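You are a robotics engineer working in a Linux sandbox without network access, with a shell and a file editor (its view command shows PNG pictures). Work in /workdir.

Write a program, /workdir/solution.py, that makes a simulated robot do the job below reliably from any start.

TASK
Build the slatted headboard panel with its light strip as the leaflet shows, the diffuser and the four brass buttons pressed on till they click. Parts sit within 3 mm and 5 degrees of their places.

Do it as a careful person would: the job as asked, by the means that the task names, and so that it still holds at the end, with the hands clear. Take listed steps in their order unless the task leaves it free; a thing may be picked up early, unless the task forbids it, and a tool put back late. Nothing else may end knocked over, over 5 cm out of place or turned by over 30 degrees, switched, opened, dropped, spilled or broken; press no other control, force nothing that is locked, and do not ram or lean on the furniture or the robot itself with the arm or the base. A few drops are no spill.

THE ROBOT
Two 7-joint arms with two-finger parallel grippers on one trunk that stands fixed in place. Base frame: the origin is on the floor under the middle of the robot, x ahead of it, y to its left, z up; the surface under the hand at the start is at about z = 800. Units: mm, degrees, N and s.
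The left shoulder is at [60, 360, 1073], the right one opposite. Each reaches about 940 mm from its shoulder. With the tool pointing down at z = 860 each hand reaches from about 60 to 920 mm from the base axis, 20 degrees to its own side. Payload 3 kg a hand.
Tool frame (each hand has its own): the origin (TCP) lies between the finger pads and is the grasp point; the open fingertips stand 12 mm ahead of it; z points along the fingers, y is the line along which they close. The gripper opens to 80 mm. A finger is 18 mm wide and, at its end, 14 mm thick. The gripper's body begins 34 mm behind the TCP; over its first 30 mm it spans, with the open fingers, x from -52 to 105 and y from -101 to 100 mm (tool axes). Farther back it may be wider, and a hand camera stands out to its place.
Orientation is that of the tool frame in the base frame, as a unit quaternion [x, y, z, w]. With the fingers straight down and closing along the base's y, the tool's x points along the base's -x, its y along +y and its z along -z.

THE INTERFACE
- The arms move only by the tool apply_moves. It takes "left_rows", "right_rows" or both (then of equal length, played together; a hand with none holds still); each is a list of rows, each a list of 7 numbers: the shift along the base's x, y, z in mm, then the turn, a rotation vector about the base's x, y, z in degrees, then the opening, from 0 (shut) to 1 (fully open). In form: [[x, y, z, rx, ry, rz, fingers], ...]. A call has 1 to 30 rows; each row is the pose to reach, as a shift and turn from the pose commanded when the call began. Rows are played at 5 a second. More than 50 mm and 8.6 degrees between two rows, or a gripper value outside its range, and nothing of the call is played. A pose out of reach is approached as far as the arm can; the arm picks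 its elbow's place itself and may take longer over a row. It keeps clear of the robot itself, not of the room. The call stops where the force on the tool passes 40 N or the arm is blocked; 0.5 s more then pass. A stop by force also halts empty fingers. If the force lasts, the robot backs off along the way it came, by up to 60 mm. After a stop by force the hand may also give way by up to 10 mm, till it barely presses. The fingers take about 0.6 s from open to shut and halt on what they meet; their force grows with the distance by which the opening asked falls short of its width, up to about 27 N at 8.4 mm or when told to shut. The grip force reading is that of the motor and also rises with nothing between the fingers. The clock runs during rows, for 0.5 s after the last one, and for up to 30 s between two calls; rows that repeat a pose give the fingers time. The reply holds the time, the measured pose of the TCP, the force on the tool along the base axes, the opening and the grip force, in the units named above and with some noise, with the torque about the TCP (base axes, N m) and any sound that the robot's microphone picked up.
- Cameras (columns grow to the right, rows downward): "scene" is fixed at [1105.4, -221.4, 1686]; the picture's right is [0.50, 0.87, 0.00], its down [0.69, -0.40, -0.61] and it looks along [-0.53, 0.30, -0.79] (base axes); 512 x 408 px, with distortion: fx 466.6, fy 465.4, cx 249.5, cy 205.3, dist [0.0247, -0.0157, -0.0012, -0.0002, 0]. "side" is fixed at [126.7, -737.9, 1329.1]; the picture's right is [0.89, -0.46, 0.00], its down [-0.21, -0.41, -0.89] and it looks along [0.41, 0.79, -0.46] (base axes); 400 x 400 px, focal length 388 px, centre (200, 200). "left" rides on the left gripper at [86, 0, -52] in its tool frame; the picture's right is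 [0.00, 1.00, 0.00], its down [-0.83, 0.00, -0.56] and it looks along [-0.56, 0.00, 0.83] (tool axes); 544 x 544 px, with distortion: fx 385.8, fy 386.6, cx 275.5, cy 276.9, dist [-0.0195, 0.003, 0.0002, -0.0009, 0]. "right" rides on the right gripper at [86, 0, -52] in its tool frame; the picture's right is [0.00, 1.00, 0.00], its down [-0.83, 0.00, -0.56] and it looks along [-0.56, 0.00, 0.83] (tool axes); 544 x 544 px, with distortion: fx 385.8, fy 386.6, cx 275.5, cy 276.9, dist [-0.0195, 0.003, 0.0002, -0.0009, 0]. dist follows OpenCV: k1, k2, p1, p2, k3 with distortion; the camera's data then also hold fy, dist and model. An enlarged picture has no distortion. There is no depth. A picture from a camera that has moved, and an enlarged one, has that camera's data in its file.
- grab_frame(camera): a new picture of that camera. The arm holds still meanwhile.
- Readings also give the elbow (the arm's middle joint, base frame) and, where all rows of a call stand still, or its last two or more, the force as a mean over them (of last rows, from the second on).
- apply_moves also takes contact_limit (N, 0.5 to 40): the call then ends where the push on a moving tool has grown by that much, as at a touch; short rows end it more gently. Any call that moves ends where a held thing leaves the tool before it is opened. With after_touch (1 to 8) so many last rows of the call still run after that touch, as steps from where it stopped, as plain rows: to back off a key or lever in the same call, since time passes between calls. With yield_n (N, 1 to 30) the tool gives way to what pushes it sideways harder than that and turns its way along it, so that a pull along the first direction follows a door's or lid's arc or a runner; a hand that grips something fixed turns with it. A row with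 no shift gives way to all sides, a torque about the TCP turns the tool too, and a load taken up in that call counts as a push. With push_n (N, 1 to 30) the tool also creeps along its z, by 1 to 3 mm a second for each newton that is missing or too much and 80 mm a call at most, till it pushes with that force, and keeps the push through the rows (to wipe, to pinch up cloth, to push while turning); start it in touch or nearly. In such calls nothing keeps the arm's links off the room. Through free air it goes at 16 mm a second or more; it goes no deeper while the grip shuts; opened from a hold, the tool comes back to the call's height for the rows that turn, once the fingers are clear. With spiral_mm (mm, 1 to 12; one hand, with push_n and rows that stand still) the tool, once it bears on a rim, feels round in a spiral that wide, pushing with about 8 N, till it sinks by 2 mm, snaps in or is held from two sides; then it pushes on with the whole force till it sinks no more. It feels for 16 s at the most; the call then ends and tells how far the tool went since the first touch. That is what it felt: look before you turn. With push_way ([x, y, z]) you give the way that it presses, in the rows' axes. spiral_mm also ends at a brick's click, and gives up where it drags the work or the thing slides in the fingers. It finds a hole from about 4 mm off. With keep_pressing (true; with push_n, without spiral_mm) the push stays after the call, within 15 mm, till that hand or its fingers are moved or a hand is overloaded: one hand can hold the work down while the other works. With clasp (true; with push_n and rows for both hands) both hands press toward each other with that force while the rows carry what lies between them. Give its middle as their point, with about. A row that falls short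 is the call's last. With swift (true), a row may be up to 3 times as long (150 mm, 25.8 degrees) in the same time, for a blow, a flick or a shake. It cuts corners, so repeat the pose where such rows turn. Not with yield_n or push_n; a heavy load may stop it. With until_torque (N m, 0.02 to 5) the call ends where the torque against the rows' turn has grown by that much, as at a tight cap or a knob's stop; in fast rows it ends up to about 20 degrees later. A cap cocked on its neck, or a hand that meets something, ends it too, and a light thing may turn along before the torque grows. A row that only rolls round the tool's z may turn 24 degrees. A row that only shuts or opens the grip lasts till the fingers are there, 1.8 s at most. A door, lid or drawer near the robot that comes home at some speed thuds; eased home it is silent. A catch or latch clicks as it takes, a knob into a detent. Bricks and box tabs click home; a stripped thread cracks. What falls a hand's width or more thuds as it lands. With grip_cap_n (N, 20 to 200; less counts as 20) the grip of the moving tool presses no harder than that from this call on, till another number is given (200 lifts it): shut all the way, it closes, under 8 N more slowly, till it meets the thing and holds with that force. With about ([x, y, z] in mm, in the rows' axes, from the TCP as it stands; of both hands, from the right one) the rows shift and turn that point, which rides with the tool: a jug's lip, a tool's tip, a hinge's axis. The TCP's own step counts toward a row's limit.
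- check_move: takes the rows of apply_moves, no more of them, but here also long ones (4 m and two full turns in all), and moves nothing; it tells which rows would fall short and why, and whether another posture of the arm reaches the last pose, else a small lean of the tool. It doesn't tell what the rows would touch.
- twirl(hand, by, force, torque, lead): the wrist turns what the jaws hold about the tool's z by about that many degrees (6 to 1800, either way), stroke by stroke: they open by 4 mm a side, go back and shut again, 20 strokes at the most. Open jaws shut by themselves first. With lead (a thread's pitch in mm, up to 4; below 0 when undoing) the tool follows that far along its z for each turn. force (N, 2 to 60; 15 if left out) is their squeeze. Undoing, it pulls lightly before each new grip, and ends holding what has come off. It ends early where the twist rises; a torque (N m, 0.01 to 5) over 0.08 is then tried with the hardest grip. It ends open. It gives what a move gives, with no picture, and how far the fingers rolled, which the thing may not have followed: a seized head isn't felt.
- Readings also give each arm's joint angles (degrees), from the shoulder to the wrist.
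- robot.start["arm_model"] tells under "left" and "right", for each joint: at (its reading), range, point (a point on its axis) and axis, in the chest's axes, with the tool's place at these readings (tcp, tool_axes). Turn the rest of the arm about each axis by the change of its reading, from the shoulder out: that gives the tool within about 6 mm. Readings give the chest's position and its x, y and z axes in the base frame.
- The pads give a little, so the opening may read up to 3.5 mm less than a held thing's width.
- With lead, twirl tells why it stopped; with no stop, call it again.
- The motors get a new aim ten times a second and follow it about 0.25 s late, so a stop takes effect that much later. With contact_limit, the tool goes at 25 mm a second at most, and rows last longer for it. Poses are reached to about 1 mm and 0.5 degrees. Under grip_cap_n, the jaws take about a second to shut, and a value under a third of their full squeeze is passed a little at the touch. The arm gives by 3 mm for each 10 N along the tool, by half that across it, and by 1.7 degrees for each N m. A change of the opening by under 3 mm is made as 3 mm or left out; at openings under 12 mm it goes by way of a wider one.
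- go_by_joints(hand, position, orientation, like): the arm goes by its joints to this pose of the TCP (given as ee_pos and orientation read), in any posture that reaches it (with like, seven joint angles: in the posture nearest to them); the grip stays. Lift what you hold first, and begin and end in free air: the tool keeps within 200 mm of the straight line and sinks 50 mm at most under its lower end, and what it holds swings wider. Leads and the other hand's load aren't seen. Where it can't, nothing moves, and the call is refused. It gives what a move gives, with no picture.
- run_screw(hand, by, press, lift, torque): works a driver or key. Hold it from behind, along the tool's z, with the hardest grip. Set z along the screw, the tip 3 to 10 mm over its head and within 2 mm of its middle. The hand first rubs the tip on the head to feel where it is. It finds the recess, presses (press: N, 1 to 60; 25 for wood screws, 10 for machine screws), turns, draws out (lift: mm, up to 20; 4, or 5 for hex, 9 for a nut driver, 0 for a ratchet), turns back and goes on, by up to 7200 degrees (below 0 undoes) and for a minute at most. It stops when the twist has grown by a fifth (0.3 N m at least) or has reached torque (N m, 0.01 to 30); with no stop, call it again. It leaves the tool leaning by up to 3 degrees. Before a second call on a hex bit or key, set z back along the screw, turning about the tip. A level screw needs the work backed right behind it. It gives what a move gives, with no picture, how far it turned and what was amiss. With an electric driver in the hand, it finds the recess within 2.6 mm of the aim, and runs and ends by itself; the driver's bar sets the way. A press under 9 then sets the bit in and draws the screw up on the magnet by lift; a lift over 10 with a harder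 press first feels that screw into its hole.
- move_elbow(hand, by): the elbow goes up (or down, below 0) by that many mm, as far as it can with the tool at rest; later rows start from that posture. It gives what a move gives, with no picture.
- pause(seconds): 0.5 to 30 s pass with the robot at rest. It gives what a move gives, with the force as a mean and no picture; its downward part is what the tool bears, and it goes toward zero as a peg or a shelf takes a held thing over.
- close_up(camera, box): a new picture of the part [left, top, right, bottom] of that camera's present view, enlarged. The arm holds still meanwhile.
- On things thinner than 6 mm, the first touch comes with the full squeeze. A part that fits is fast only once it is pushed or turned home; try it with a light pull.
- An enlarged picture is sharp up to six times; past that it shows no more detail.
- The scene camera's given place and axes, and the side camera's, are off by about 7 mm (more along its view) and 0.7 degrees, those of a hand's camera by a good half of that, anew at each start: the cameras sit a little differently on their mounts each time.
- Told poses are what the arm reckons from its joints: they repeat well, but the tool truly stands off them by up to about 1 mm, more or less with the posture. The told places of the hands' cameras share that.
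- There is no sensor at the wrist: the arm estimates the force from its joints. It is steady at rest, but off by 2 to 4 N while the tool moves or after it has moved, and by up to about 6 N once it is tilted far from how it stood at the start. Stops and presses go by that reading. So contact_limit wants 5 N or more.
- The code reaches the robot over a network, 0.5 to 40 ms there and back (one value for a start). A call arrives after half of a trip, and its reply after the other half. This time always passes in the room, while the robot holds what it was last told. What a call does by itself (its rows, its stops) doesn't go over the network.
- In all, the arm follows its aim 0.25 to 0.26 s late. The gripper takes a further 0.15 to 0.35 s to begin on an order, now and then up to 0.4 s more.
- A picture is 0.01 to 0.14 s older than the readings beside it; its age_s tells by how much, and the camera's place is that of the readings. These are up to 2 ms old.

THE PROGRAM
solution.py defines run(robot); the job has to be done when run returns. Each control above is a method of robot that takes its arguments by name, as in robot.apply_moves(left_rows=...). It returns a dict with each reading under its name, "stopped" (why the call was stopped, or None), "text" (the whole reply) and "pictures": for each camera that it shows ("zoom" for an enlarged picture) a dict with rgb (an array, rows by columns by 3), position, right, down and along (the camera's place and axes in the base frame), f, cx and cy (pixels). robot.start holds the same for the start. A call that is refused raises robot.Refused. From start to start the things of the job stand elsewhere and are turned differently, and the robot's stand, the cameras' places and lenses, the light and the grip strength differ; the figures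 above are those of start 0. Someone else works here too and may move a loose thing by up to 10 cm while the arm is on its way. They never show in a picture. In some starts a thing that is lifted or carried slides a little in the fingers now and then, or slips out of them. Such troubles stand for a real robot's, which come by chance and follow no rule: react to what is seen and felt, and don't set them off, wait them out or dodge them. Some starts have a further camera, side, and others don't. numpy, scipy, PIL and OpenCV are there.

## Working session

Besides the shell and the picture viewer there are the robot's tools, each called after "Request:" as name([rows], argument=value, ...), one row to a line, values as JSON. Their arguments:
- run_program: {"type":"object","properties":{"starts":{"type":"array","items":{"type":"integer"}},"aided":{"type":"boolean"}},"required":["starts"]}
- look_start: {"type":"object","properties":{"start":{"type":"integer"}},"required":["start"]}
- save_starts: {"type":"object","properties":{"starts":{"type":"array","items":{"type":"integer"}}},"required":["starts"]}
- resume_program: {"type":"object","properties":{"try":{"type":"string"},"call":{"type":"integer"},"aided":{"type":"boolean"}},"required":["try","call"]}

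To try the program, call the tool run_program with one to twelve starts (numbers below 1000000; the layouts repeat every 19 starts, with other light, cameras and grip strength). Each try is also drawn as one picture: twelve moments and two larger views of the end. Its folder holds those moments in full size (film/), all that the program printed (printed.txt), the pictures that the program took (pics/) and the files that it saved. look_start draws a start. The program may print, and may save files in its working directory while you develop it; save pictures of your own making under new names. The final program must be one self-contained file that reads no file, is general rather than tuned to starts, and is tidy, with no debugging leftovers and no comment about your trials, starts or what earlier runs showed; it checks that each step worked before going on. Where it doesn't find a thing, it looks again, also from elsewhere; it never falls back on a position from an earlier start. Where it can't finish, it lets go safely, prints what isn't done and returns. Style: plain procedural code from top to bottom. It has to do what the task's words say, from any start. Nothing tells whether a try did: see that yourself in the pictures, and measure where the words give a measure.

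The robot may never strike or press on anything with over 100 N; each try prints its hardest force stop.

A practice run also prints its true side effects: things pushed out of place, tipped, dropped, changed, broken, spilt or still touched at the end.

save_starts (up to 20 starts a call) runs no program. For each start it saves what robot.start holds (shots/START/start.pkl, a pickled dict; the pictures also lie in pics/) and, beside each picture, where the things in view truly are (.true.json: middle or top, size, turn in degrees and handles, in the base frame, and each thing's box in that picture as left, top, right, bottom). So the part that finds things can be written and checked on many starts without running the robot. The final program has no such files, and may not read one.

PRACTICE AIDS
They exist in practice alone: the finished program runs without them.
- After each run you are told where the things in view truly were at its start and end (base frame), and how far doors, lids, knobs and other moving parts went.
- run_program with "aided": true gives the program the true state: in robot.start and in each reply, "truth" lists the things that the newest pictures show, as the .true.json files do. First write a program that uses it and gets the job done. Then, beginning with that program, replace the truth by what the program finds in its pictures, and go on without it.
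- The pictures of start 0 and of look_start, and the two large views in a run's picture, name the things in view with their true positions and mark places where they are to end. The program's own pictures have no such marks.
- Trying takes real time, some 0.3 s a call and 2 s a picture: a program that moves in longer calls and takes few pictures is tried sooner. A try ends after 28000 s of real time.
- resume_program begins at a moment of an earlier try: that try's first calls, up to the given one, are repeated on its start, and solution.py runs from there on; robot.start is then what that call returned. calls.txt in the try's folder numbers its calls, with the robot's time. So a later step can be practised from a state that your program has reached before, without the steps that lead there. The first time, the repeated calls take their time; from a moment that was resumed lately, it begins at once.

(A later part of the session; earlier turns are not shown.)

```bash
cd /workdir && cat src/i_plan.py src/j_handle.py
```

```text
# ---------------------------------------------------------------- choosing a grasp
# For each kind: how deep the fingers reach down its sides, and how far from its middle toward the
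# camera they take it (so that the camera sees an end or a hole); the better choices come first.

GRASPS = {
    'batten': ((17, 13, 9), (18, -18)),
    'channel': ((12, 8), (8, 20, 0, 35, -20)),
    'strip': ((4.5,), (0, 15, 28, -12)),
    'diffuser': ((7,), (8, 18, 30, 0)),
    'oak slat': ((12, 7), (8, 20, 0, 35, 50, -20)),
    'walnut slat': ((12, 7), (8, 20, 0, 35, 50, -20)),
    'rail': ((12,), (40,)),
    'button': ((11, 8), (0,)),
}
PITCHES = (0, 12, -12, 24, 36)
TIPPING_PITCHES = (48, 42, 36, -30, -25, -20)
SPARE_SPOTS = lattice((-165, -100, -30, 40), (0, -120, 120, -230, 230, -300, 300, -370, 370), (0, 90))


def is_upright(kind, pose):
    return tilt_of(pose) < (22 if kind == 'button' else 45)


def grasp_frame(part):
    """The part's frame with z upward and y across the jaws, and its size along those axes."""
    if part['kind'] == 'button':
        axis = part['pose'][:3, 2]
        return shift(*part['pose'][:3, 3]) @ turn(z=heading(axis)), np.array([18, 18, 15 + 3 * length(axis[:2])])
    return stance(part['kind'], part['pose'])


def grasp_pose(frame, size, yaw, offset, depth, pitch):
    """With a pitch above 0 the camera's side of the hand is raised."""
    tip = 12 * np.cos(np.radians(pitch)) + 9 * abs(np.sin(np.radians(pitch)))
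    return frame @ turn(z=yaw) @ shift(pitch / 12 - offset, 0, size[2] / 2 + tip - depth) @ turn(y=pitch) @ DOWN


def grasps(part, depths, offsets, pitches):
    """The grasps that are clear and in reach, the best first."""
    frame, size = grasp_frame(part)
    maps, found = obstacles([part]), []
    any_way_round = part['kind'] == 'button' and abs(part['pose'][2, 2]) > 0.92
    for yaw, offset, depth, pitch in lattice(range(0, 360, 15 if any_way_round else 180), offsets, depths, pitches):
        tool = grasp_pose(frame, size, yaw, offset, depth, pitch)
        for hand in HANDS:
            margin = min(reach(hand, tool), reach(hand, shift(z=45) @ tool))
            if margin < 10 or clearance(maps, hand, shift(z=45) @ tool, 60) < 4:
                continue
            rooms = [(min(clearance(maps, hand, tool, size[1] + play), 2), play) for play in (16, 9, 4)]
            room, play = max(rooms, key=lambda pair: pair[0] + pair[1] / 40)
            cost = (12 * (2 - room) + (16 - play) / 2 + 2 * offsets.index(offset) + 8 * depths.index(depth)
                    + abs(pitch) / 2 + max(0, 50 - margin) / 4 + 6 * (hand != STATE['hand']))
            if room > 0:
                found.append({'hand': hand, 'tool': tool, 'up': np.array([0, 0, 1]), 'width': size[1], 'play': play,
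                              'hold': inverse(tool) @ part['pose'], 'cost': cost})
    return sorted(found, key=lambda grasp: grasp['cost'])


def equal_poses(kind, pose):
    """The poses in which a part looks the same."""
    yaws = {'rail': (0,), 'button': range(0, 360, 15)}.get(kind, (0, 180))
    return [pose @ turn(z=yaw) for yaw in yaws]


def best_goal(hand, hold, goals, width, maps):
    """Of these poses for a held part, the one that suits the arm best, and its cost; None where none will do."""
    best, best_cost, yaw_now = None, np.inf, lean_and_yaw(hand, STATE['aim'][hand])[1]
    for goal in goals:
        tool = goal @ inverse(hold)
        margin = min(reach(hand, tool), reach(hand, shift(z=50) @ tool))
        _, yaw, middle = lean_and_yaw(hand, tool)
        cost = max(0, 50 - margin) / 4 + abs(yaw - middle) / 60 + abs(yaw - yaw_now) / 200
        if margin >= 10 and cost < best_cost and clearance(maps, hand, tool, width + 4) > -0.5:
            best, best_cost = goal, cost
    return best, best_cost


def seat_maps(part):
    """What is in the way at a part's seat. The fingers just fit between the slats, so these are left out."""
    return obstacles([part] + [other for other in STATE['parts'] if other['placed'] and other['kind'] not in ('batten', 'button')])


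def plan_seating(part, seat):
    """The cheapest grasp with which one hand brings the part straight to its seat, or None."""
    kind, maps, best = part['kind'], seat_maps(part), None
    for grasp in grasps(part, *GRASPS[kind], PITCHES):
        if best and grasp['cost'] >= best['cost']:
            break
        cost = grasp['cost'] + best_goal(grasp['hand'], grasp['hold'], equal_poses(kind, seat), grasp['width'], maps)[1]
        if cost < (best['cost'] if best else np.inf):
            best = {**grasp, 'cost': cost}
    return best


def plan_pick(part, seat):
    """The grasp for seating the part, else one for turning it over or for taking it to a better place. May be None."""
    kind, (_, size) = part['kind'], grasp_frame(part)
    depths = (0.62 * size[2], 0.35 * size[2])
    offsets = (0,) if kind == 'button' else (18, -18, 54, -54)
    if is_upright(kind, part['pose']):
        options = [plan_seating(part, seat)]
        if options[0] is None:
            options = grasps(part, depths, offsets, PITCHES + (-24, 48))
    elif kind == 'button':
        options = grasps(part, (size[2] - 2, size[2] - 5), (0,), TIPPING_PITCHES + (0,))
        options.sort(key=lambda grasp: grasp['cost'] + 3 * min(tilt_of(turn(y=pitch) @ DOWN @ grasp['hold']) for pitch in (-25, 48)))
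    else:
        options = grasps(part, depths, (66 if size[0] == 160 else 54,), (0, 12)) or grasps(part, depths, offsets, PITCHES)
    return options[0] if options else None


def spare_places(part, seat):
    """Level poses on free patches of the board: first those from where the part can be seated, the nearest first."""
    heights, size, second_best = obstacles([part])[1], SHAPES[part['kind']]['size'], []
    around = lattice(np.arange(-size[0] / 2 - 14, size[0] / 2 + 15, 4), np.arange(-size[1] / 2 - 18, size[1] / 2 + 19, 4), [0])
    sole = lattice([-0.45, 0.45], [-1, 1], [0]) * size
    distances = length(SPARE_SPOTS[:, :2] - seat[:2, 3]) + 0.5 * length(SPARE_SPOTS[:, :2] - part['pose'][:2, 3])
    for x, y, yaw in SPARE_SPOTS[np.argsort(distances)]:
        place = shift(x, y, BOARD_LEVEL + size[2] / 2) @ turn(z=yaw)
        if heights[cells(apply(place, around))].max() < BOARD_LEVEL + 1 and off_board(apply(place, sole)).max() < -8:
            for pose in (place, place @ turn(z=180))[:1 + (part['kind'] == 'rail')]:
                kept, part['pose'] = part['pose'], pose
                plan = plan_seating(part, seat)
                part['pose'] = kept
                if plan and plan['cost'] < 25:
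                    yield pose
                else:
                    second_best.append(pose)
    yield from second_best


def resting_goals(part, place):
    """Groups of poses in which the held part could be set down at this place, the better groups first.

    A bar keeps the side up that is up in the hand. A button is tipped as far toward standing as the hand can.
    """
    kind, in_hand = part['kind'], DOWN @ part['hold']
    if kind != 'button':
        frame, size = stance(kind, in_hand)
        level = shift(*place[:2, 3], BOARD_LEVEL + size[2] / 2) @ turn(z=heading(place[:, 0]))
        return [[pose @ inverse(frame) @ in_hand for pose in equal_poses(kind, level)]]
    attitudes = sorted((turn(y=pitch) @ shift(*-in_hand[:3, 3]) @ in_hand for pitch in TIPPING_PITCHES + PITCHES), key=tilt_of)
    return [[shift(*place[:2, 3], BOARD_LEVEL + 12) @ turn(z=yaw) @ attitude for yaw in range(0, 360, 30)] for attitude in attitudes[:3]]


# ---------------------------------------------------------------- picking and setting down

def edge_views(kind, views):
    return [brass_view(view) for view in views] if kind == 'button' else views


def neighbours(part):
    return STATE['fixed'][:1] + STATE['screens'] + [other for other in STATE['parts'] if other is not part]


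def hold_spread(part, hold, slide, nod, slack):
    """A spread for a part in the jaws, in its own axes: it can slide and nod between the pads, and little else."""
    across = abs(hold[1, :3])
    spread = np.r_[slide * (1 - across) + slack * across, nod * across + slack * (1 - across)]
    return spread * (1, 1, 1, 1, 1, part['kind'] != 'button')


def is_held(hand, part):
    return 'width' in part and part['width'] - 4 < reading(hand, 'finger_gap') < part['width'] + 2.5


def back_off(hand, distance=40, way=(0, 0, 1)):
    move(hand, [shift(*np.multiply(way, distance)) @ STATE['aim'][hand]])


def let_go(hand, part, play, way=(0, 0, 1)):
    set_fingers(hand, part['width'] + play)
    back_off(hand, 40, way)


def take(part, grasp):
    """Checks from close by that the part is still where it was, and grips it. Returns whether that worked."""
    hand, kind, up = grasp['hand'], part['kind'], grasp['up']
    views, others = edge_views(kind, [snap(hand)]), neighbours(part)
    rise = abs(up @ part['pose'][:3, :3])
    give = np.r_[1.5 - 1.1 * rise, (0.4 + 0.3 * rise) * (kind != 'button')]
    pose = fit_pose(views, kind, part['pose'], give, others)
    values = support(views, kind, pose, others)[0]
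    dbg('pick', kind, hand, 'cost', grasp['cost'], 'play', grasp['play'], 'hold', grasp['hold'][:3, 3], 'pitch', tilt_of(DOWN @ grasp['hold']), 'fix', (inverse(part['pose']) @ pose)[:3, 3], apart(pose, part['pose'])[1], 'support', values.mean(), len(values))  #DBG
    if values.sum() < 0.5 * len(values) + 2:
        return False
    part['pose'], tool = pose, pose @ inverse(grasp['hold'])
    STATE['opening'][hand] = grasp['width'] + grasp['play']
    move(hand, [shift(*20 * up) @ tool])
    if move(hand, [tool], 5, contact_limit=10) or apart(tool_pose(hand), tool)[0] < 2:
        hold = inverse(tool_pose(hand)) @ pose
        hold[1, 3] = 0
        set_fingers(hand, 0)
        dbg('  gap', reading(hand, 'finger_gap'))  #DBG
        if is_held(hand, grasp):
            part.update(hold=hold, width=grasp['width'])
            return True
        set_fingers(hand, grasp['width'] + grasp['play'])
    back_off(hand, 40, up)
    return False


def pick(part, grasp):
    """Lifts a part off the bench. Returns whether it is in the hand."""
    hand = grasp['hand']
    take_turn(hand)
    STATE['opening'][hand] = 60
    if not (travel(hand, shift(z=38) @ grasp['tool']) and take(part, grasp)):
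        return False
    move(hand, [shift(z=12) @ STATE['aim'][hand], shift(z=45) @ STATE['aim'][hand]], 12)
    return still_held(hand, part)


def still_held(hand, part):
    """Keeps track of a carried part. One that has slipped out is looked for under the hand."""
    part['pose'] = tool_pose(hand) @ part['hold']
    if is_held(hand, part):
        return True
    dbg('LOST', part['kind'], part['pose'][:3, 3], reading(hand, 'finger_gap'))  #DBG
    let_go(hand, part, 20)
    del part['width']
    forget(part)
    STATE['last seen'][part['kind']] = part['pose'][:2, 3]
    scan(part['pose'][:2, 3], [part['kind']], 320)
    return False


def measure_hold(hand, part):
    """Looks how the part sits in the fingers. Returns the view, or None where it can't be made out."""
    kind, view = part['kind'], snap(hand)
    views, part['pose'] = edge_views(kind, [view]), view['tool'] @ part['hold']
    pose, best = None, 0.55
    for slide, nod in ((1.2, 1), (5, 5), (9, 10)):
        trial = search_pose(views, kind, part['pose'], hold_spread(part, part['hold'], slide, nod, 0.3))
        trial = fit_pose(views, kind, trial, hold_spread(part, part['hold'], 1.2, 1, 0.4))
        values = support(views, kind, trial)[0]
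        merit = values.sum() / (len(values) + 2) if kind == 'button' else clarity(views, kind, trial)
        if merit > best:
            pose, best = trial, merit + 0.05
        if best > 0.85:
            break
    dbg_hover(view, part, pose)  #DBG
    if pose is None:
        dbg('  hold not seen', merit)  #DBG
        return None
    dbg('  hold change', (inverse(part['pose']) @ pose)[:3, 3], turn_vector(inverse(part['pose']) @ pose), 'merit', best - 0.05, slide)  #DBG
    part['pose'], part['hold'] = pose, inverse(view['tool']) @ pose
    return view


def carry(hand, part, goal):
    """Brings the held part to this pose in free air. Returns whether it is there."""
    arrived = travel(hand, goal @ inverse(part['hold']), part)
    return still_held(hand, part) and arrived


def height_over(hand, part, goal):
    part['pose'] = tool_pose(hand) @ part['hold']
    return part['pose'][2, 3] - goal[2, 3]


def lower(hand, part, goal, force=9):
    """Lowers the held part till it bears. Returns how high above the goal it stays."""
    move(hand, [shift(z=-1.5) @ goal @ inverse(part['hold'])], 2.5, contact_limit=force)
    dbg('  lowered', (tool_pose(hand) @ part['hold'] - goal)[:3, 3], reading(hand, 'force'), bool(STATE['reply']['stopped']))  #DBG
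    return height_over(hand, part, goal)


def set_down(hand, part, goal):
    """Sets the held part down on the board. Returns whether it got there."""
    if not carry(hand, part, shift(z=35) @ goal):
        return False
    if part['kind'] != 'button':
        measure_hold(hand, part)
    move(hand, [shift(z=8) @ goal @ inverse(part['hold'])], 15)
    lower(hand, part, goal, 7)
    let_go(hand, part, 12)
    del part['width']
    return True


def put_aside(hand, part, seat):
    """Sets the held part down on a free patch of the board, or else right under the hand."""
    maps = obstacles([part])
    for place in islice(spare_places(part, seat), 12):
        goals = (best_goal(hand, part['hold'], group, part['width'] + 8, maps)[0] for group in resting_goals(part, place))
        goal = next((goal for goal in goals if goal is not None), None)
        if goal is not None: dbg('aside', part['kind'], goal[:3, 3], tilt_of(goal))  #DBG
        if goal is not None and (set_down(hand, part, goal) or not is_held(hand, part)):
            return
    dbg('NO SPARE PLACE')  #DBG
    move(hand, [shift(z=TABLE_LEVEL - part['pose'][2, 3]) @ STATE['aim'][hand]], 4, contact_limit=7)
    part['pose'] = tool_pose(hand) @ part['hold']
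    let_go(hand, part, 12)
    del part['width']


def hand_over(giver, part):
    """Passes a bar to the other hand, which takes it a quarter turn further round. Returns whether that worked."""
    taker, kind, in_hand = other_hand(giver), part['kind'], DOWN @ part['hold']
    meeting = shift(*apply(STATE['frame'][giver], [440, 0, 0])[:2], 140)
    sides = {hand: meeting @ turn(x=-45 * SIDE[hand]) for hand in HANDS}
    roll, size = inverse(stance(kind, in_hand)[0]) @ in_hand, stance(kind, in_hand)[1][[0, 2, 1]]
    up = sides[taker][:3, 2]
    goal = max((sides[giver] @ turn(z=yaw) @ roll for yaw in (0, 180)), key=lambda pose: pose[:3, 2] @ up)
    if not carry(giver, part, goal) or measure_hold(giver, part) is None:
        return False
    given = apply(inverse(meeting), STATE['aim'][giver][:3, 3])[0]
    tool = grasp_pose(sides[taker], size, 180 * (given < 0), 108 - abs(given), min(12, 0.45 * size[2]), 0)
    tool = part['pose'] @ inverse(goal) @ tool
    grasp = {'hand': taker, 'up': up, 'width': size[1], 'play': 18, 'hold': inverse(tool) @ part['pose'], 'cost': 0}
    STATE['opening'][taker], given_part = 60, dict(part)
    passed = travel(taker, shift(*200 * up) @ tool) and move(taker, [shift(*38 * up) @ tool], 25) and take(part, grasp)
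    if passed:
        let_go(giver, given_part, 18, sides[giver][:3, 2])
    keeper, idle = (taker, giver) if passed else (giver, taker)
    back_off(idle, 160, sides[idle][:3, 2])
    take_turn(keeper)
    return still_held(keeper, part) and passed
```

```bash
cd /workdir && cat src/k_seat.py src/z_run.py; cat off.py; cat t9.py
```

```text
# ---------------------------------------------------------------- seating the parts
# For each kind: how far above its seat it first meets what takes it.

ENTRY = {'batten': 14, 'channel': 14, 'strip': 5, 'diffuser': 6, 'oak slat': 14, 'walnut slat': 14, 'rail': 48, 'button': 10}
CLICKING = ('diffuser', 'button')
RAIL_RELEASE = 11  # the slats stop the fingers this high; from there a rail slides down its dowels


def hover(hand, part, pose):
    """Brings the held part to this pose as exactly as the arm can."""
    tool = pose @ inverse(part['hold'])
    for rise in (0, 1.5, 0):
        move(hand, [shift(z=rise) @ tool], 15)
        miss = (tool_pose(hand) @ part['hold'] - pose)[:2, 3]
        if length(miss) < 0.4:
            break
    dbg('  hover miss', miss)  #DBG


def feel_in(hand, part, goal):
    """Feels round for the seat with a light push. Returns how high above the goal the part stays."""
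    play(hand, [STATE['aim'][hand]] * 2, push_n=8, spiral_mm=3, push_way=[0, 0, -1])
    STATE['aim'][hand] = tool_pose(hand)
    dbg('  felt', (tool_pose(hand) @ part['hold'] - goal)[:3, 3], reading(hand, 'force'), STATE['reply']['stopped'], dbg_text())  #DBG
    return height_over(hand, part, goal)


def seat_part(hand, part, seat):
    """Puts the held part into its seat and lets go. Returns whether it was let go there."""
    kind = part['kind']
    for attempt in range(4):
        if not carry(hand, part, shift(z=ENTRY[kind] + 22) @ seat) or measure_hold(hand, part) is None:
            return False
        aim = seat @ turn(z=(0, 0, 0.5, -0.5)[attempt])
        aim = dbg_offset(aim, kind, attempt)  #DBG
        goal = shift(z=RAIL_RELEASE * (kind == 'rail')) @ aim
        hover(hand, part, shift(z=ENTRY[kind] + 2.5) @ aim)
        height = lower(hand, part, goal)
        if height > 0.45 * min(ENTRY[kind], 5) + 2.5 * (kind == 'button') and is_held(hand, part):
            height = feel_in(hand, part, goal)
        if not still_held(hand, part):
            return False
        if height < 0.45 * min(ENTRY[kind], 5) + 2.5 * (kind == 'button'):
            let_go(hand, part, 3.5)
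            del part['width']
            return True
        move(hand, [shift(z=ENTRY[kind] + 22 - height) @ STATE['aim'][hand]], 10)
    return False


def press(point, limits):
    """Presses on the point with shut fingers, harder each time, till a click is heard."""
    maps, clicks = obstacles(), STATE['clicks']
    options = [(hand, shift(*point) @ turn(z=yaw) @ shift(z=12) @ DOWN) for hand in HANDS for yaw in range(0, 360, 45)]
    options = [(hand, tool) for hand, tool in options if reach(hand, tool) > 15 and clearance(maps, hand, shift(z=9) @ tool, 0) > 0]
    if not options:
        return
    hand, tool = min(options, key=lambda option: 200 * (option[0] != STATE['hand']) + apart(option[1], STATE['aim'][option[0]])[1])
    take_turn(hand)
    STATE['opening'][hand] = 0
    if travel(hand, shift(z=30) @ tool) and move(hand, [shift(z=8) @ tool]):
        for limit in limits:
            if STATE['clicks'] == clicks:
                move(hand, [shift(z=-14) @ tool], 2, contact_limit=limit)
                dbg('  press', limit, tool_pose(hand)[2, 3] - 12 - point[2], reading(hand, 'force'))  #DBG
        back_off(hand)


def check_seated(part, seat):
    """Looks at a part that was put into its seat. Returns whether it sits there."""
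    kind = part['kind']
    distance = max(0.9 * SHAPES[kind]['size'][0] + 60, 150)
    views = edge_views(kind, look(looking_hand(seat[:3, 3]), seat[:3, 3], [(distance, -40, 28), (distance, 40, 28)]))
    others = neighbours(part)
    pose = fit_pose(views, kind, seat, (1.5, 1, 2.5, 1, 1, 0.5 * (kind != 'button')), others)
    values = support(views, kind, pose, others)[0]
    part['pose'], part['clarity'] = pose, values.sum() / (len(values) + 2)
    dbg_check(views, part, seat)  #DBG
    dbg('  seated', kind, (pose - seat)[:3, 3], turn_vector(pose @ inverse(seat)), part['clarity'])  #DBG
    corners = lattice(*[(-0.5, 0.5)] * 3) * SHAPES[kind]['size']
    return part['clarity'] > 0.55 and length(apply(pose, corners) - apply(seat, corners)).max() < 2.9


def press_home(part, seat, clicks):
    """Presses on a part that has yet to click, or doesn't sit right. Returns whether it is home."""
    kind = part['kind']
    top = apply(seat, [0, -5 * (kind == 'rail'), SHAPES[kind]['size'][2] / 2])
    part['pose'] = seat
    for attempt in range(2):
        if kind in CLICKING and STATE['clicks'] == clicks:
            press(top, (16, 26, 34))
        elif attempt:
            press(top, (10,))
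        if check_seated(part, seat) and (kind not in CLICKING or STATE['clicks'] > clicks):
            return True
        if part['clarity'] < 0.55 or length((part['pose'] - seat)[:2, 3]) > 2.5:
            break
    return False


def install(kind, seat):
    """Finds a part of this kind and puts it into the seat. Returns whether it sits there."""
    for _ in range(10):
        part = locate(kind, seat)
        if part is None:
            return False
        part['failures'] = part.get('failures', 0) + 1
        grasp = plan_pick(part, seat)
        if grasp is None: dbg('NO GRASP', kind)  #DBG
        if grasp is None or not pick(part, grasp):
            continue
        for _ in range(2 * (kind != 'button' and length(part['hold'][:2, 3]) > 40)):
            if is_upright(kind, DOWN @ part['hold']) or not hand_over(STATE['hand'], part):
                break
        hand, clicks = STATE['hand'], STATE['clicks']
        if not is_held(hand, part):
            continue
        goal = best_goal(hand, part['hold'], equal_poses(kind, seat), part['width'], seat_maps(part))[0]
        if goal is not None and suits_seat(part) and seat_part(hand, part, goal):
            part['placed'] = press_home(part, goal, clicks)
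            if part['placed']:
                return True
        elif is_held(hand, part):
            part['failures'] -= 1
            put_aside(hand, part, seat)
    return False


def suits_seat(part):
    """Whether the part is held from above, and not too deep for its seat."""
    kind = part['kind']
    tips = apply(inverse(part['hold']), [(-9, 0, 12), (9, 0, 12)])
    depth = SHAPES[kind]['size'][2] / 2 - tips[:, 2].min()
    return tilt_of(DOWN @ part['hold']) < 38 and depth < GRASPS[kind][0][0] + 1.8 and abs(part['hold'][1, 2]) < 0.1


# ---------------------------------------------------------------- the job, in the leaflet's order

STEPS = ([('batten', shift(x, 0, 10) @ turn(z=90)) for x in (45, -45)]
         + [('channel', shift(z=15)), ('strip', shift(z=24.3)), ('diffuser', shift(z=28.5))]
         + [('oak slat', shift(0, notch * NOTCH_PITCH, 19.5)) for notch in (-3, -1, 1, 3)]
         + [('walnut slat', shift(0, notch * NOTCH_PITCH, 19.5)) for notch in (-2, 2)]
         + [('rail', shift(88 * way, 0, 19) @ turn(z=90 * way)) for way in (1, -1)]
         + [('button', shift(x, y, 45.5)) for x, y in TALL_DOWELS])


def true_seat(kind, seat):
    """The strip and the diffuser go where the channel has come to lie."""
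    if kind not in ('strip', 'diffuser'):
        return seat
    base = parts_of('channel' if kind == 'strip' else 'strip')[0]['pose']
    return shift(*base[:2, 3], seat[2, 3]) @ turn(z=heading(base[:, 0]))


def begin(robot):
    STATE.update({'robot': robot, 'reply': robot.start, 'hand': 'left', 'clicks': 0, 'tint': {}, 'last seen': {},
                  'fixed': [], 'screens': [], 'parts': [], 'clutter': np.full(MAP_CELLS, TABLE_LEVEL, np.float32),
                  'frame': {hand: np.eye(4) for hand in HANDS}, 'mount': {hand: np.eye(4) for hand in HANDS},
                  'opening': {hand: 80 for hand in HANDS}})
    STATE['aim'] = {hand: tool_pose(hand) for hand in HANDS}


def run(robot):
    begin(robot)
    left_to_do = list(STEPS)
    first = dbg_resume(); del left_to_do[:first or 0]  #DBG
    if survey():
        while left_to_do:
            if dbg_checkpoint(len(STEPS) - len(left_to_do)): return  #DBG
            kind, seat = left_to_do[0]
            if not install(kind, true_seat(kind, seat)):
                break
            del left_to_do[0]
    for hand in HANDS:
        park(hand)
    dbg_checkpoint(len(STEPS) - len(left_to_do), True)  #DBG
    if left_to_do:
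        print('Not done:', ', '.join(kind for kind, _ in left_to_do))
import glob,time
import tools
from tools import *
for f in sorted(glob.glob('/workdir/src/[a-z]_*.py')): exec(compile(open(f).read(),f,'exec'))
np.set_printoptions(precision=2,suppress=True,linewidth=200)
CAMT=shift(86,0,-52); CAMT[:3,:3]=np.array([[0,1,0],[-0.8268,0,-0.5625],[-0.5625,0,0.8268]]).T
def mk(h,p,g):
    v=make_view(h,p,None,g); v['tool']=v['told']@inverse(CAMT); v['rgb']=p['rgb']; return v
def draw(v,things,scale=1.0,others=()):
    im=cv2.resize(v['rgb'],None,fx=scale,fy=scale,interpolation=cv2.INTER_CUBIC)
    for t in things:
        E=visible_edges(v,t['kind'],t['pose'],others)
        for a in project(v,apply(t['pose'],E[:,:3])): cv2.circle(im,(int((a[0]+.5)*scale),int((a[1]+.5)*scale)),0 if scale<1.4 else 1,(0,255,0),-1)
    return im
KIND={'notched batten':'batten','oak capping rail':'rail','walnut slat':'walnut slat','oak slat':'oak slat','aluminium light channel':'channel','light strip':'strip','opal diffuser':'diffuser','brass cover button':'button'}
import os
CAL=pickle.load(open('/workdir/v/cal.pkl','rb')) if os.path.exists('/workdir/v/cal.pkl') else None
def setup(l):
    S=tools.survey(l); STATE['mount'],P=CAL[l]; STATE['frame']={h:inverse(P[h]) for h in HANDS}
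    STATE['tint']={h:board_colour(views(S,'cal',h)) for h in HANDS}; STATE['parts']=[]; STATE['fixed']=[make_thing(k,np.eye(4)) for k in('panel','jig')]
    return S
def views(S,tag,h=None): return [mk(hh,p,g) for t,hh,p,g in S['log'] if t==tag and h in(None,hh)]
def compare(S,th):
    c=[(length(np.array(t['centre'])-S['C']-th['pose'][:3,3]),i) for i,t in enumerate(S['T']) if KIND[t['name']]==th['kind']]
    d,i=min(c); t=S['T'][i]
    return i,d,th['pose'][:3,3]-(np.array(t['centre'])-S['C']),tilt_of(th['pose']),t['tilt']
import zlib
def dbg(*a): print(*a)
def dbg_part(*a): pass
def dbg_parts(*a): pass
def restore(run,step):
    f=glob.glob(f'/workdir/runs/{run}*/state_{int(step):02d}.z')[0]
    c,i,d=pickle.loads(zlib.decompress(open(f,'rb').read())); STATE.clear(); STATE.update(d); return c
def rview(run,n,gap=80):
    f=glob.glob(f'/workdir/runs/{run}*/pics/{n:03d}_*.png')[0]
    return mk(f[:-4].split('_')[-1],pic(f),gap)
def rnums(run): return [int(f.split('/')[-1].split('_')[0]) for f in pics(run)]
def callpics(run):
    d=glob.glob(f'/workdir/runs/{run}*')[0]
    calls=[l.split() for l in open(d+'/calls.txt') if 'grab_frame' in l]
    return {int(c[0]):f for c,f in zip(calls,pics(run))}
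def cview(run,call,gap=80):
    f=callpics(run)[call]; v=mk(f[:-4].split('_')[-1],pic(f),gap); v['call']=call; return v
def ray(v,px):
    d=np.array([*((np.array(px)-v['centre'])/v['focal']),1]); return v['eye'][:3,3],v['eye'][:3,:3]@d
_SUMS={}
def sview(run,c):
    d=glob.glob(f'/workdir/runs/{run}*')[0]
    if run not in _SUMS:
        f=d+'/sums.pkl'
        if not os.path.exists(f): pickle.dump({int(rd(p)[::7,::7].sum()):p for p in pics(run) if p.endswith(('left.png','right.png'))},open(f,'wb'))
        _SUMS[run]=pickle.load(open(f,'rb'))
    v=pickle.load(open(d+'/view_%04d.pkl'%c,'rb')); v['rgb']=rd(_SUMS[run][v['sum']]); v['image']=cv2.GaussianBlur(v['rgb'].astype(np.float32),(0,0),0.7); return v
def vnums(run): return sorted(int(f[-8:-4]) for f in glob.glob(f'/workdir/runs/{run}*/view_*.pkl'))
from off import *
import re,sys
def hovers(run):
    d=glob.glob(f'/workdir/runs/{run}*')[0]; log=open(d+'/log.txt').read().split('\n')
    restore(run,99)
    for f in sorted(glob.glob(d+'/hover_*.pkl')):
        H=pickle.load(open(f,'rb')); c=H['views'][0]
        v=sview(run,c)
        i=[k for k,l in enumerate(log) if l.startswith('[%d]'%c)][0]
        out=[]
        for l in log[i+1:i+8]:
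            if 'step' in l or 'hold' in l or 'inspect' in l: break
            m=re.search(r'(lowered|felt|seated [a-z ]+) (\[[^\]]*\])',l)
            if m: out.append(m.group(1)[:4]+m.group(2).replace('  ',' '))
        yield c,H,v,' '.join(out)
if __name__=='__main__':
  ims=[]
  for s in sys.argv[1:]:
    run='013_start'+s
    for c,H,v,out in hovers(run):
        part=H['part']; kind=part['kind']
        if H['pose'] is None or 'seat' not in out or kind in('batten','rail'): continue
        held={'kind':kind,'pose':H['pose']}
        placed=[p for p in H['parts'] if p['placed']]
        panel=STATE['fixed'][0]
        if kind in('channel','oak slat','walnut slat'): base=[p for p in placed if p['kind']=='batten']
        elif kind in('strip','diffuser'): base=[p for p in placed if p['kind']=='channel']
        else: base=[panel]
        res=[]; drawn=[held]
        for b in base:
            nominal=min([e for k,se in STEPS if k==b['kind'] for e in equal_poses(k,se)],key=lambda e:sum(apart(e,b['pose']))) if b is not panel else np.eye(4)
            others=[held]+[p for p in placed if p is not b]+[panel]*(b is not panel)
            pose=fit_pose([v],b['kind'],nominal,(1.5,1.5,0.2,0.1,0.05,0.2),others)
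            sup=support([v],b['kind'],pose,others)
            pt=H['pose'][:3,3]*[1,1,0]
            low=np.array(out.split('[')[1].split(']')[0].split(),float)[:2]; res.append('%s n%d q%.2f'%((apply(pose@inverse(nominal),pt)-pt)[:2].round(1),len(sup[0]),sup[0].sum()/(len(sup[0])+1)))
            drawn.append({'kind':b['kind'],'pose':pose})
        print(s,c,v['hand'][0],kind[:6],H['pose'][:2,3].round(),' | '.join(res),'=>',out)
        im=draw(v,drawn[1:],1,[held]+placed); cv2.putText(im,f'{s}:{c}',(5,30),0,1,(255,255,0),2); ims.append(im)
  sheet(ims[:20],5,'v/a.png',0.65)
```

```bash
cd /workdir && cat tools.py; ls runs | tail -30; ls runs/013_start37* | head -40; OMP_NUM_THREADS=1 python t9.py 45 23 41 20 19 37
```

```text
import pickle, json, numpy as np, cv2, glob
from PIL import Image
def load(s): return pickle.load(open(f'/workdir/shots/{s}/start.pkl','rb'))
def truth(s):
    out={}
    for f in glob.glob(f'/workdir/shots/{s}/pics/*.true.json'):
        for t in json.load(open(f))['things']:
            out[(t['name'],tuple(t['centre']))]=t
    return sorted(out.values(),key=lambda t:(t['name'],t['centre']))
def sheet(ims,cols,name,scale=1):
    ims=[cv2.resize(i,None,fx=scale,fy=scale,interpolation=cv2.INTER_CUBIC) if scale!=1 else i for i in ims]
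    h=max(i.shape[0] for i in ims); w=max(i.shape[1] for i in ims)
    rows=(len(ims)+cols-1)//cols
    S=np.zeros((rows*h,cols*w,3),np.uint8)
    for k,i in enumerate(ims):
        if i.ndim==2: i=np.dstack([i]*3)
        S[(k//cols)*h:(k//cols)*h+i.shape[0],(k%cols)*w:(k%cols)*w+i.shape[1]]=i
    Image.fromarray(S).save(name)
def rd(f): return np.array(Image.open(f).convert('RGB'))
def pics(run): return [f for f in sorted(glob.glob(f'/workdir/runs/{run}*/pics/*.png')) if '/000_' not in f]
def pic(f):
    p=json.load(open(f[:-4]+'.json'))
    for k in('position','right','down','along','dist'):
        if k in p: p[k]=np.array(p[k],float)
    p['rgb']=rd(f); return p
def survey(l):
    return pickle.load(open(glob.glob(f'/workdir/runs/00[789]_start{l+19}/survey.pkl')[0],'rb'))
008_start24
008_start25
008_start26
008_start28
008_start29
008_start30
008_start31
008_start33
009_start34
009_start35
009_start36
009_start37
010_start40
011_start38
011_start39
011_start45
011_start49
011_start51
011_start52
011_start54
011_start55
011_start56
012_start41
013_start19
013_start20
013_start23
013_start37
013_start41
013_start45
014_start20
calls.txt
check_0063.pkl
check_0084.pkl
check_0143.pkl
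check_0164.pkl
check_0189.pkl
check_0210.pkl
check_0218.pkl
check_0257.pkl
film
film.png
hover_0054.pkl
hover_0075.pkl
hover_0100.pkl
hover_0115.pkl
hover_0133.pkl
hover_0155.pkl
hover_0177.pkl
hover_0201.pkl
hover_0230.pkl
hover_0232.pkl
hover_0248.pkl
hover_0273.pkl
hover_0285.pkl
hover_0297.pkl
hover_0308.pkl
hover_0344.pkl
hover_0364.pkl
hover_0374.pkl
hover_0377.pkl
hover_0416.pkl
hover_0428.pkl
hover_0440.pkl
hover_0442.pkl
joints.txt
log.txt
pics
printed.txt
solution.py
state_00.z
45 95 l channe [-0. -1.] [-0.2  1.2] n327 q0.75 | [0.1 0.9] n268 q0.79 => lowe[0.51 0.36 0.63] seat[ 0.29 -0.13 -0.24]
45 115 l strip [ 0. -1.] [ 0.5 -0. ] n48 q0.90 => lowe[-0.07 0.14 0.55] seat[-0.  0.44 0.34]
45 137 l diffus [-1. -0.] [-0.2 -0.1] n27 q0.57 => lowe[ 0.5 -0.33 1.3 ] seat[ 0.6 -0.43 0.16]
45 165 l oak sl [  -1. -109.] [1.5 0.7] n136 q0.68 | [ 0.6 -0.3] n170 q0.77 => lowe[ 0.19 0.28 -0.06] seat[-0.1 -0.7 -1.96] seat[-0.25 -0.43 0.75]
45 193 l oak sl [ -1. -36.] [0.3 1.5] n234 q0.77 | [0.3 0.9] n171 q0.73 => lowe[ 0.07 -0.09 -0.37] seat[-0.18 0.84 -0.53]
45 215 l oak sl [-1. 35.] [0.1 1.6] n248 q0.73 | [0.3 1.4] n179 q0.75 => lowe[ 0.49 0.08 -0.16] seat[ 0.05 -0.44 -0.11]
45 255 r oak sl [ -0. 108.] [ 0.7 -1.1] n158 q0.78 | [0.7 2.7] n10 q0.12 => lowe[0.77 0.04 9.95] felt[ 1.25 -1.67 0.83] seat[ 0.62 -1.29 -0.25]
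45 277 l walnut [ -1. -72.] [ 0.  -0.6] n94 q0.73 | [ 0.1 -1.2] n116 q0.77 => lowe[ 0.65 -0.46 -0.47] seat[ 0.12 -0.47 -0.61]
45 299 l walnut [-1. 71.] [ 0.1 -0.1] n90 q0.80 | [0.1 0.1] n104 q0.79 => lowe[ 0.63 0.4 -0.13] seat[ 0.19 -0.52 -1.42]
45 364 r button [ -94. -112.] [ 1.5 -0.5] n46 q0.83 => lowe[ 0.15 -0.92 1.26] seat[ 0.36 -0.94 1.44]
45 384 r button [-93. 109.] [ 0.5 -1.1] n22 q0.76 => lowe[ 0.2 -0.1  0.72] seat[ 0.92 -0.5  1.16]
45 405 r button [  91. -113.] [ 0.5 -1.2] n31 q0.71 => lowe[-0.03 -0.05 12.47] felt[-0.72 -3.55 2.97] seat[ 0.97 -1.12 2.47] seat[ 0.95 -0.94 1.4 ]
45 434 r button [ 92. 110.] [ 0.8 -1. ] n21 q0.81 => lowe[0.54 0.53 1.82] seat[ 0.97 -0.6  1.27]
23 100 l channe [ 1. -1.] [-1.5 -0.8] n304 q0.73 | [-0.9 -0.2] n245 q0.74 => lowe[ 0.25 -0.17 0.46] seat[ 0.34 -0.19 0.1 ]
23 122 l strip [ 1. -0.] [0.1 0.3] n44 q0.89 => lowe[-0.13 -0.06 0.51] seat[-0.23 -0.3  0.72]
23 144 l diffus [-1. -1.] [ 0.1 -0.5] n23 q0.59 => lowe[0.33 0.21 1.33] seat[0.2 0.11 0.01]
23 169 l oak sl [   0. -109.] [1.  0.4] n145 q0.67 | [-0.2 -0.5] n169 q0.77 => lowe[ 0.38 -0.2  0.74] seat[ 0.61 -0.08 0.02]
23 191 l oak sl [  0. -36.] [1.9 1. ] n223 q0.61 | [ 0.2 -0.5] n180 q0.76 => lowe[ 0.24 0.03 -0.28] seat[ 0.74 -0.  -0.03]
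23 213 l oak sl [ 0. 36.] [1.1 0.3] n226 q0.61 | [0.5 0.2] n177 q0.77 => lowe[ 0.35 -0.61 0.76] seat[ 0.45 -0.54 0.16]
23 235 l oak sl [  1. 108.] [ 0.4 -0.4] n100 q0.68 | [0.3 0.1] n156 q0.78 => lowe[ 0.29 -0.39 0.15] seat[ 0.71 -0.24 -0.38]
23 256 l walnut [  0. -73.] [ 0.8 -0.4] n95 q0.67 | [ 0.2 -0.4] n125 q0.73 => lowe[ 0.45 -0.46 -0.17] seat[-0.18 -0.6 -0.47]
23 276 l walnut [-0. 72.] [2.8 0.9] n88 q0.70 | [ 0.5 -0.2] n114 q0.75 => lowe[ 0.24 -0.04 -0.19] seat[ 0.77 0.1 -0.34]
23 343 r button [ -94. -106.] [0.2 0.9] n46 q0.80 => lowe[0.13 0.31 7.56] felt[ 0.03 3.71 -0.64] seat[-0.36 -0.05 1.38]
23 368 r button [-94. 112.] [ 0.1 -1.3] n10 q0.76 => lowe[-0.04 0.56 1.38] seat[-0.15 -0.36 1.08]
23 392 r button [  92. -112.] [-0.4 -0.2] n29 q0.72 => lowe[0.01 0.03 7.08] felt[-0.49 -0.02 1.27] seat[-0.62 -0.46 1.46]
23 416 r button [ 91. 108.] [-1.9 -1.4] n11 q0.77 => lowe[ 0.7 -0.77 4.57] seat[-0.21 -0.45 1.87]
41 97 l channe [1. 1.] [-1.5 -0.3] n308 q0.62 | [-0.6  0.3] n251 q0.68 => lowe[-0.05 -0.4  0.23] seat[-0.53 -0.09 0.07]
41 122 r strip [0. 0.] [ 0.2 -0.1] n54 q0.71 => lowe[0.03 0.66 0.44] seat[-0.21 -0.03 0.37]
41 145 l diffus [-1.  1.] [-0.6 -0.3] n16 q0.67 => lowe[ 0.16 -0.32 0.84] seat[ 0.35 -0.69 0.32]
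41 170 l oak sl [  -0. -108.] [ 0.8 -0.3] n164 q0.54 | [ 0.  -0.6] n189 q0.71 => lowe[ 0.91 -0.28 -0.13] seat[ 0.51 -0.37 0.12]
41 190 l oak sl [ -0. -36.] [-0.3  0. ] n222 q0.63 | [-0.2 -0.1] n194 q0.65 => lowe[-0.2 -0.46 -0.89] seat[ 0.34 -0.41 -0.37]
41 210 l oak sl [-0. 36.] [-0.1 -0.2] n238 q0.59 | [-0.3 -0.1] n196 q0.69 => lowe[ 0.43 -0.36 -0.18] seat[-0.07 -1.17 -0.72]
41 230 l oak sl [  0. 108.] [-0.3 -1.5] n77 q0.57 | [-0.7 -1.2] n153 q0.72 => lowe[-0.02 0.06 8.82] felt[ 0.57 -0.95 -1.23] seat[-0.2 -1.29 -0.81]
41 251 l walnut [  0. -72.] [ 0.2 -1.2] n98 q0.67 | [ 0.1 -1.2] n108 q0.63 => lowe[ 0.09 -0.77 -0.04] seat[ 0.06 -1.08 -0.09]
41 272 r walnut [ 1. 73.] [ 0.7 -0.3] n112 q0.80 | [-1.5  0.5] n69 q0.71 => lowe[ 0.26 -0.28 0.94] seat[-0.2 -0.4 -0.54]
20 96 l channe [ 0. -0.] [0.1 1.3] n302 q0.57 | [0.2 1.2] n250 q0.63 => lowe[ 0.61 0.46 -0.17] seat[ 0.14 -0.16 -0.49]
20 130 l strip [0. 0.] [-0.1  0.3] n46 q0.85 => lowe[-0.19 -0.05 0.61] seat[ 0.09 -0.16 -0.09]
20 150 l diffus [-0.  1.] [ 0.1 -0.3] n16 q0.67 => lowe[ 0.4 -0.06 0.69] seat[ 0.16 0.3 -0.07]
20 190 l oak sl [  -1. -108.] [0.5 0.3] n175 q0.53 | [0.3 0.2] n151 q0.70 => lowe[ 0.07 0.51 -0.72] seat[ 0.34 0.7 -0.4 ]
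20 214 l oak sl [ -1. -37.] [0.4 0.8] n219 q0.57 | [0.2 1.2] n178 q0.63 => lowe[0.31 0.01 8.2 ] felt[ 0.34 -0.32 -0.98] seat[ 0.31 1.33 -0.18]
20 259 l oak sl [ 1. 36.] [-1.3  1.9] n225 q0.54 | [-1.   1.8] n225 q0.44 => lowe[ 0.21 0.52 12.8 ] felt[-0.11 0.38 1.19] seat[-0.75 -0.66 -1.03]
20 280 l oak sl [ -2. 108.] [ 0. -1.] n51 q0.56 | [-0.9 -0.3] n155 q0.66 => lowe[-0.73 0.04 -0.89] seat[-0.43 -0.41 -0.62]
20 302 l walnut [ -1. -72.] [-0.4 -0.3] n115 q0.58 | [-0.4 -0.4] n97 q0.79 => lowe[-0.06 -0.24 -0.83] seat[-0.43 -0.19 -0.78]
20 325 r walnut [-1. 72.] [ 0.1 -1.4] n67 q0.80 | [-0.  -0.9] n120 q0.79 => lowe[ 0.3 -0.22 7.75] felt[-0.28 -0.68 -0.9 ] seat[-0.29 -0.31 -1.06]
20 410 r button [ -93. -111.] [-0.3  0.3] n45 q0.85 => lowe[-0.4  0.05 7.93] felt[-0.21 -0.76 1.81] seat[-0.25 -0.38 1.32]
20 449 r button [-93. 112.] [-0.4 -0.7] n20 q0.80 => lowe[-0.22 0.45 1.96] seat[-0.12 -0.38 1.05]
19 99 l channe [-0. -0.] [-0.1  0.2] n309 q0.76 | [-0.  1.] n260 q0.77 => lowe[ 0.62 -0.07 -0.16] seat[ 0.4 -0.15 -0.75]
19 119 l strip [0. 0.] [0.7 0. ] n46 q0.95 => lowe[-0.27 -0.39 0.34] seat[-0.31 -0.84 1.1 ]
19 141 l diffus [ 0. -1.] [ 0.7 -1. ] n29 q0.59 => lowe[ 0.75 -0.35 4.91] felt[0.26 3.9 0.65] seat[ 0.33 2.82 -0.45]
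37 133 r channe [1. 0.] [0.  0.5] n326 q0.73 | [-0.2  1. ] n270 q0.75 => lowe[-0.36 0.58 -0.08] seat[-0.51 0.42 -0.39]
37 155 r strip [-0. -0.] [-1.   0.6] n55 q0.83 => lowe[-0.26 0.91 0.19] seat[ 0.19 1.09 -0.55]
37 177 l diffus [-1.  1.] [-1.   0.6] n16 q0.71 => lowe[ 0.2 -0.37 0.72] seat[ 0.45 -0.48 -0.3 ]
37 201 l oak sl [   0. -109.] [0.4 1.1] n176 q0.53 | [0.1 1.3] n150 q0.72 => lowe[ 0.6 -0.65 9.08] felt[-1.42 2.61 -1.17] seat[-1.58 1.91 -0.74] seat[-1.61 1.81 -0.58]
37 248 l oak sl [  -0. -109.] [-1.1  2. ] n172 q0.55 | [-1.4  2.2] n150 q0.72 => lowe[0.63 0.03 9.44] felt[-1.22 2.71 -0.59] seat[-1.67 2.03 -0.39]
```

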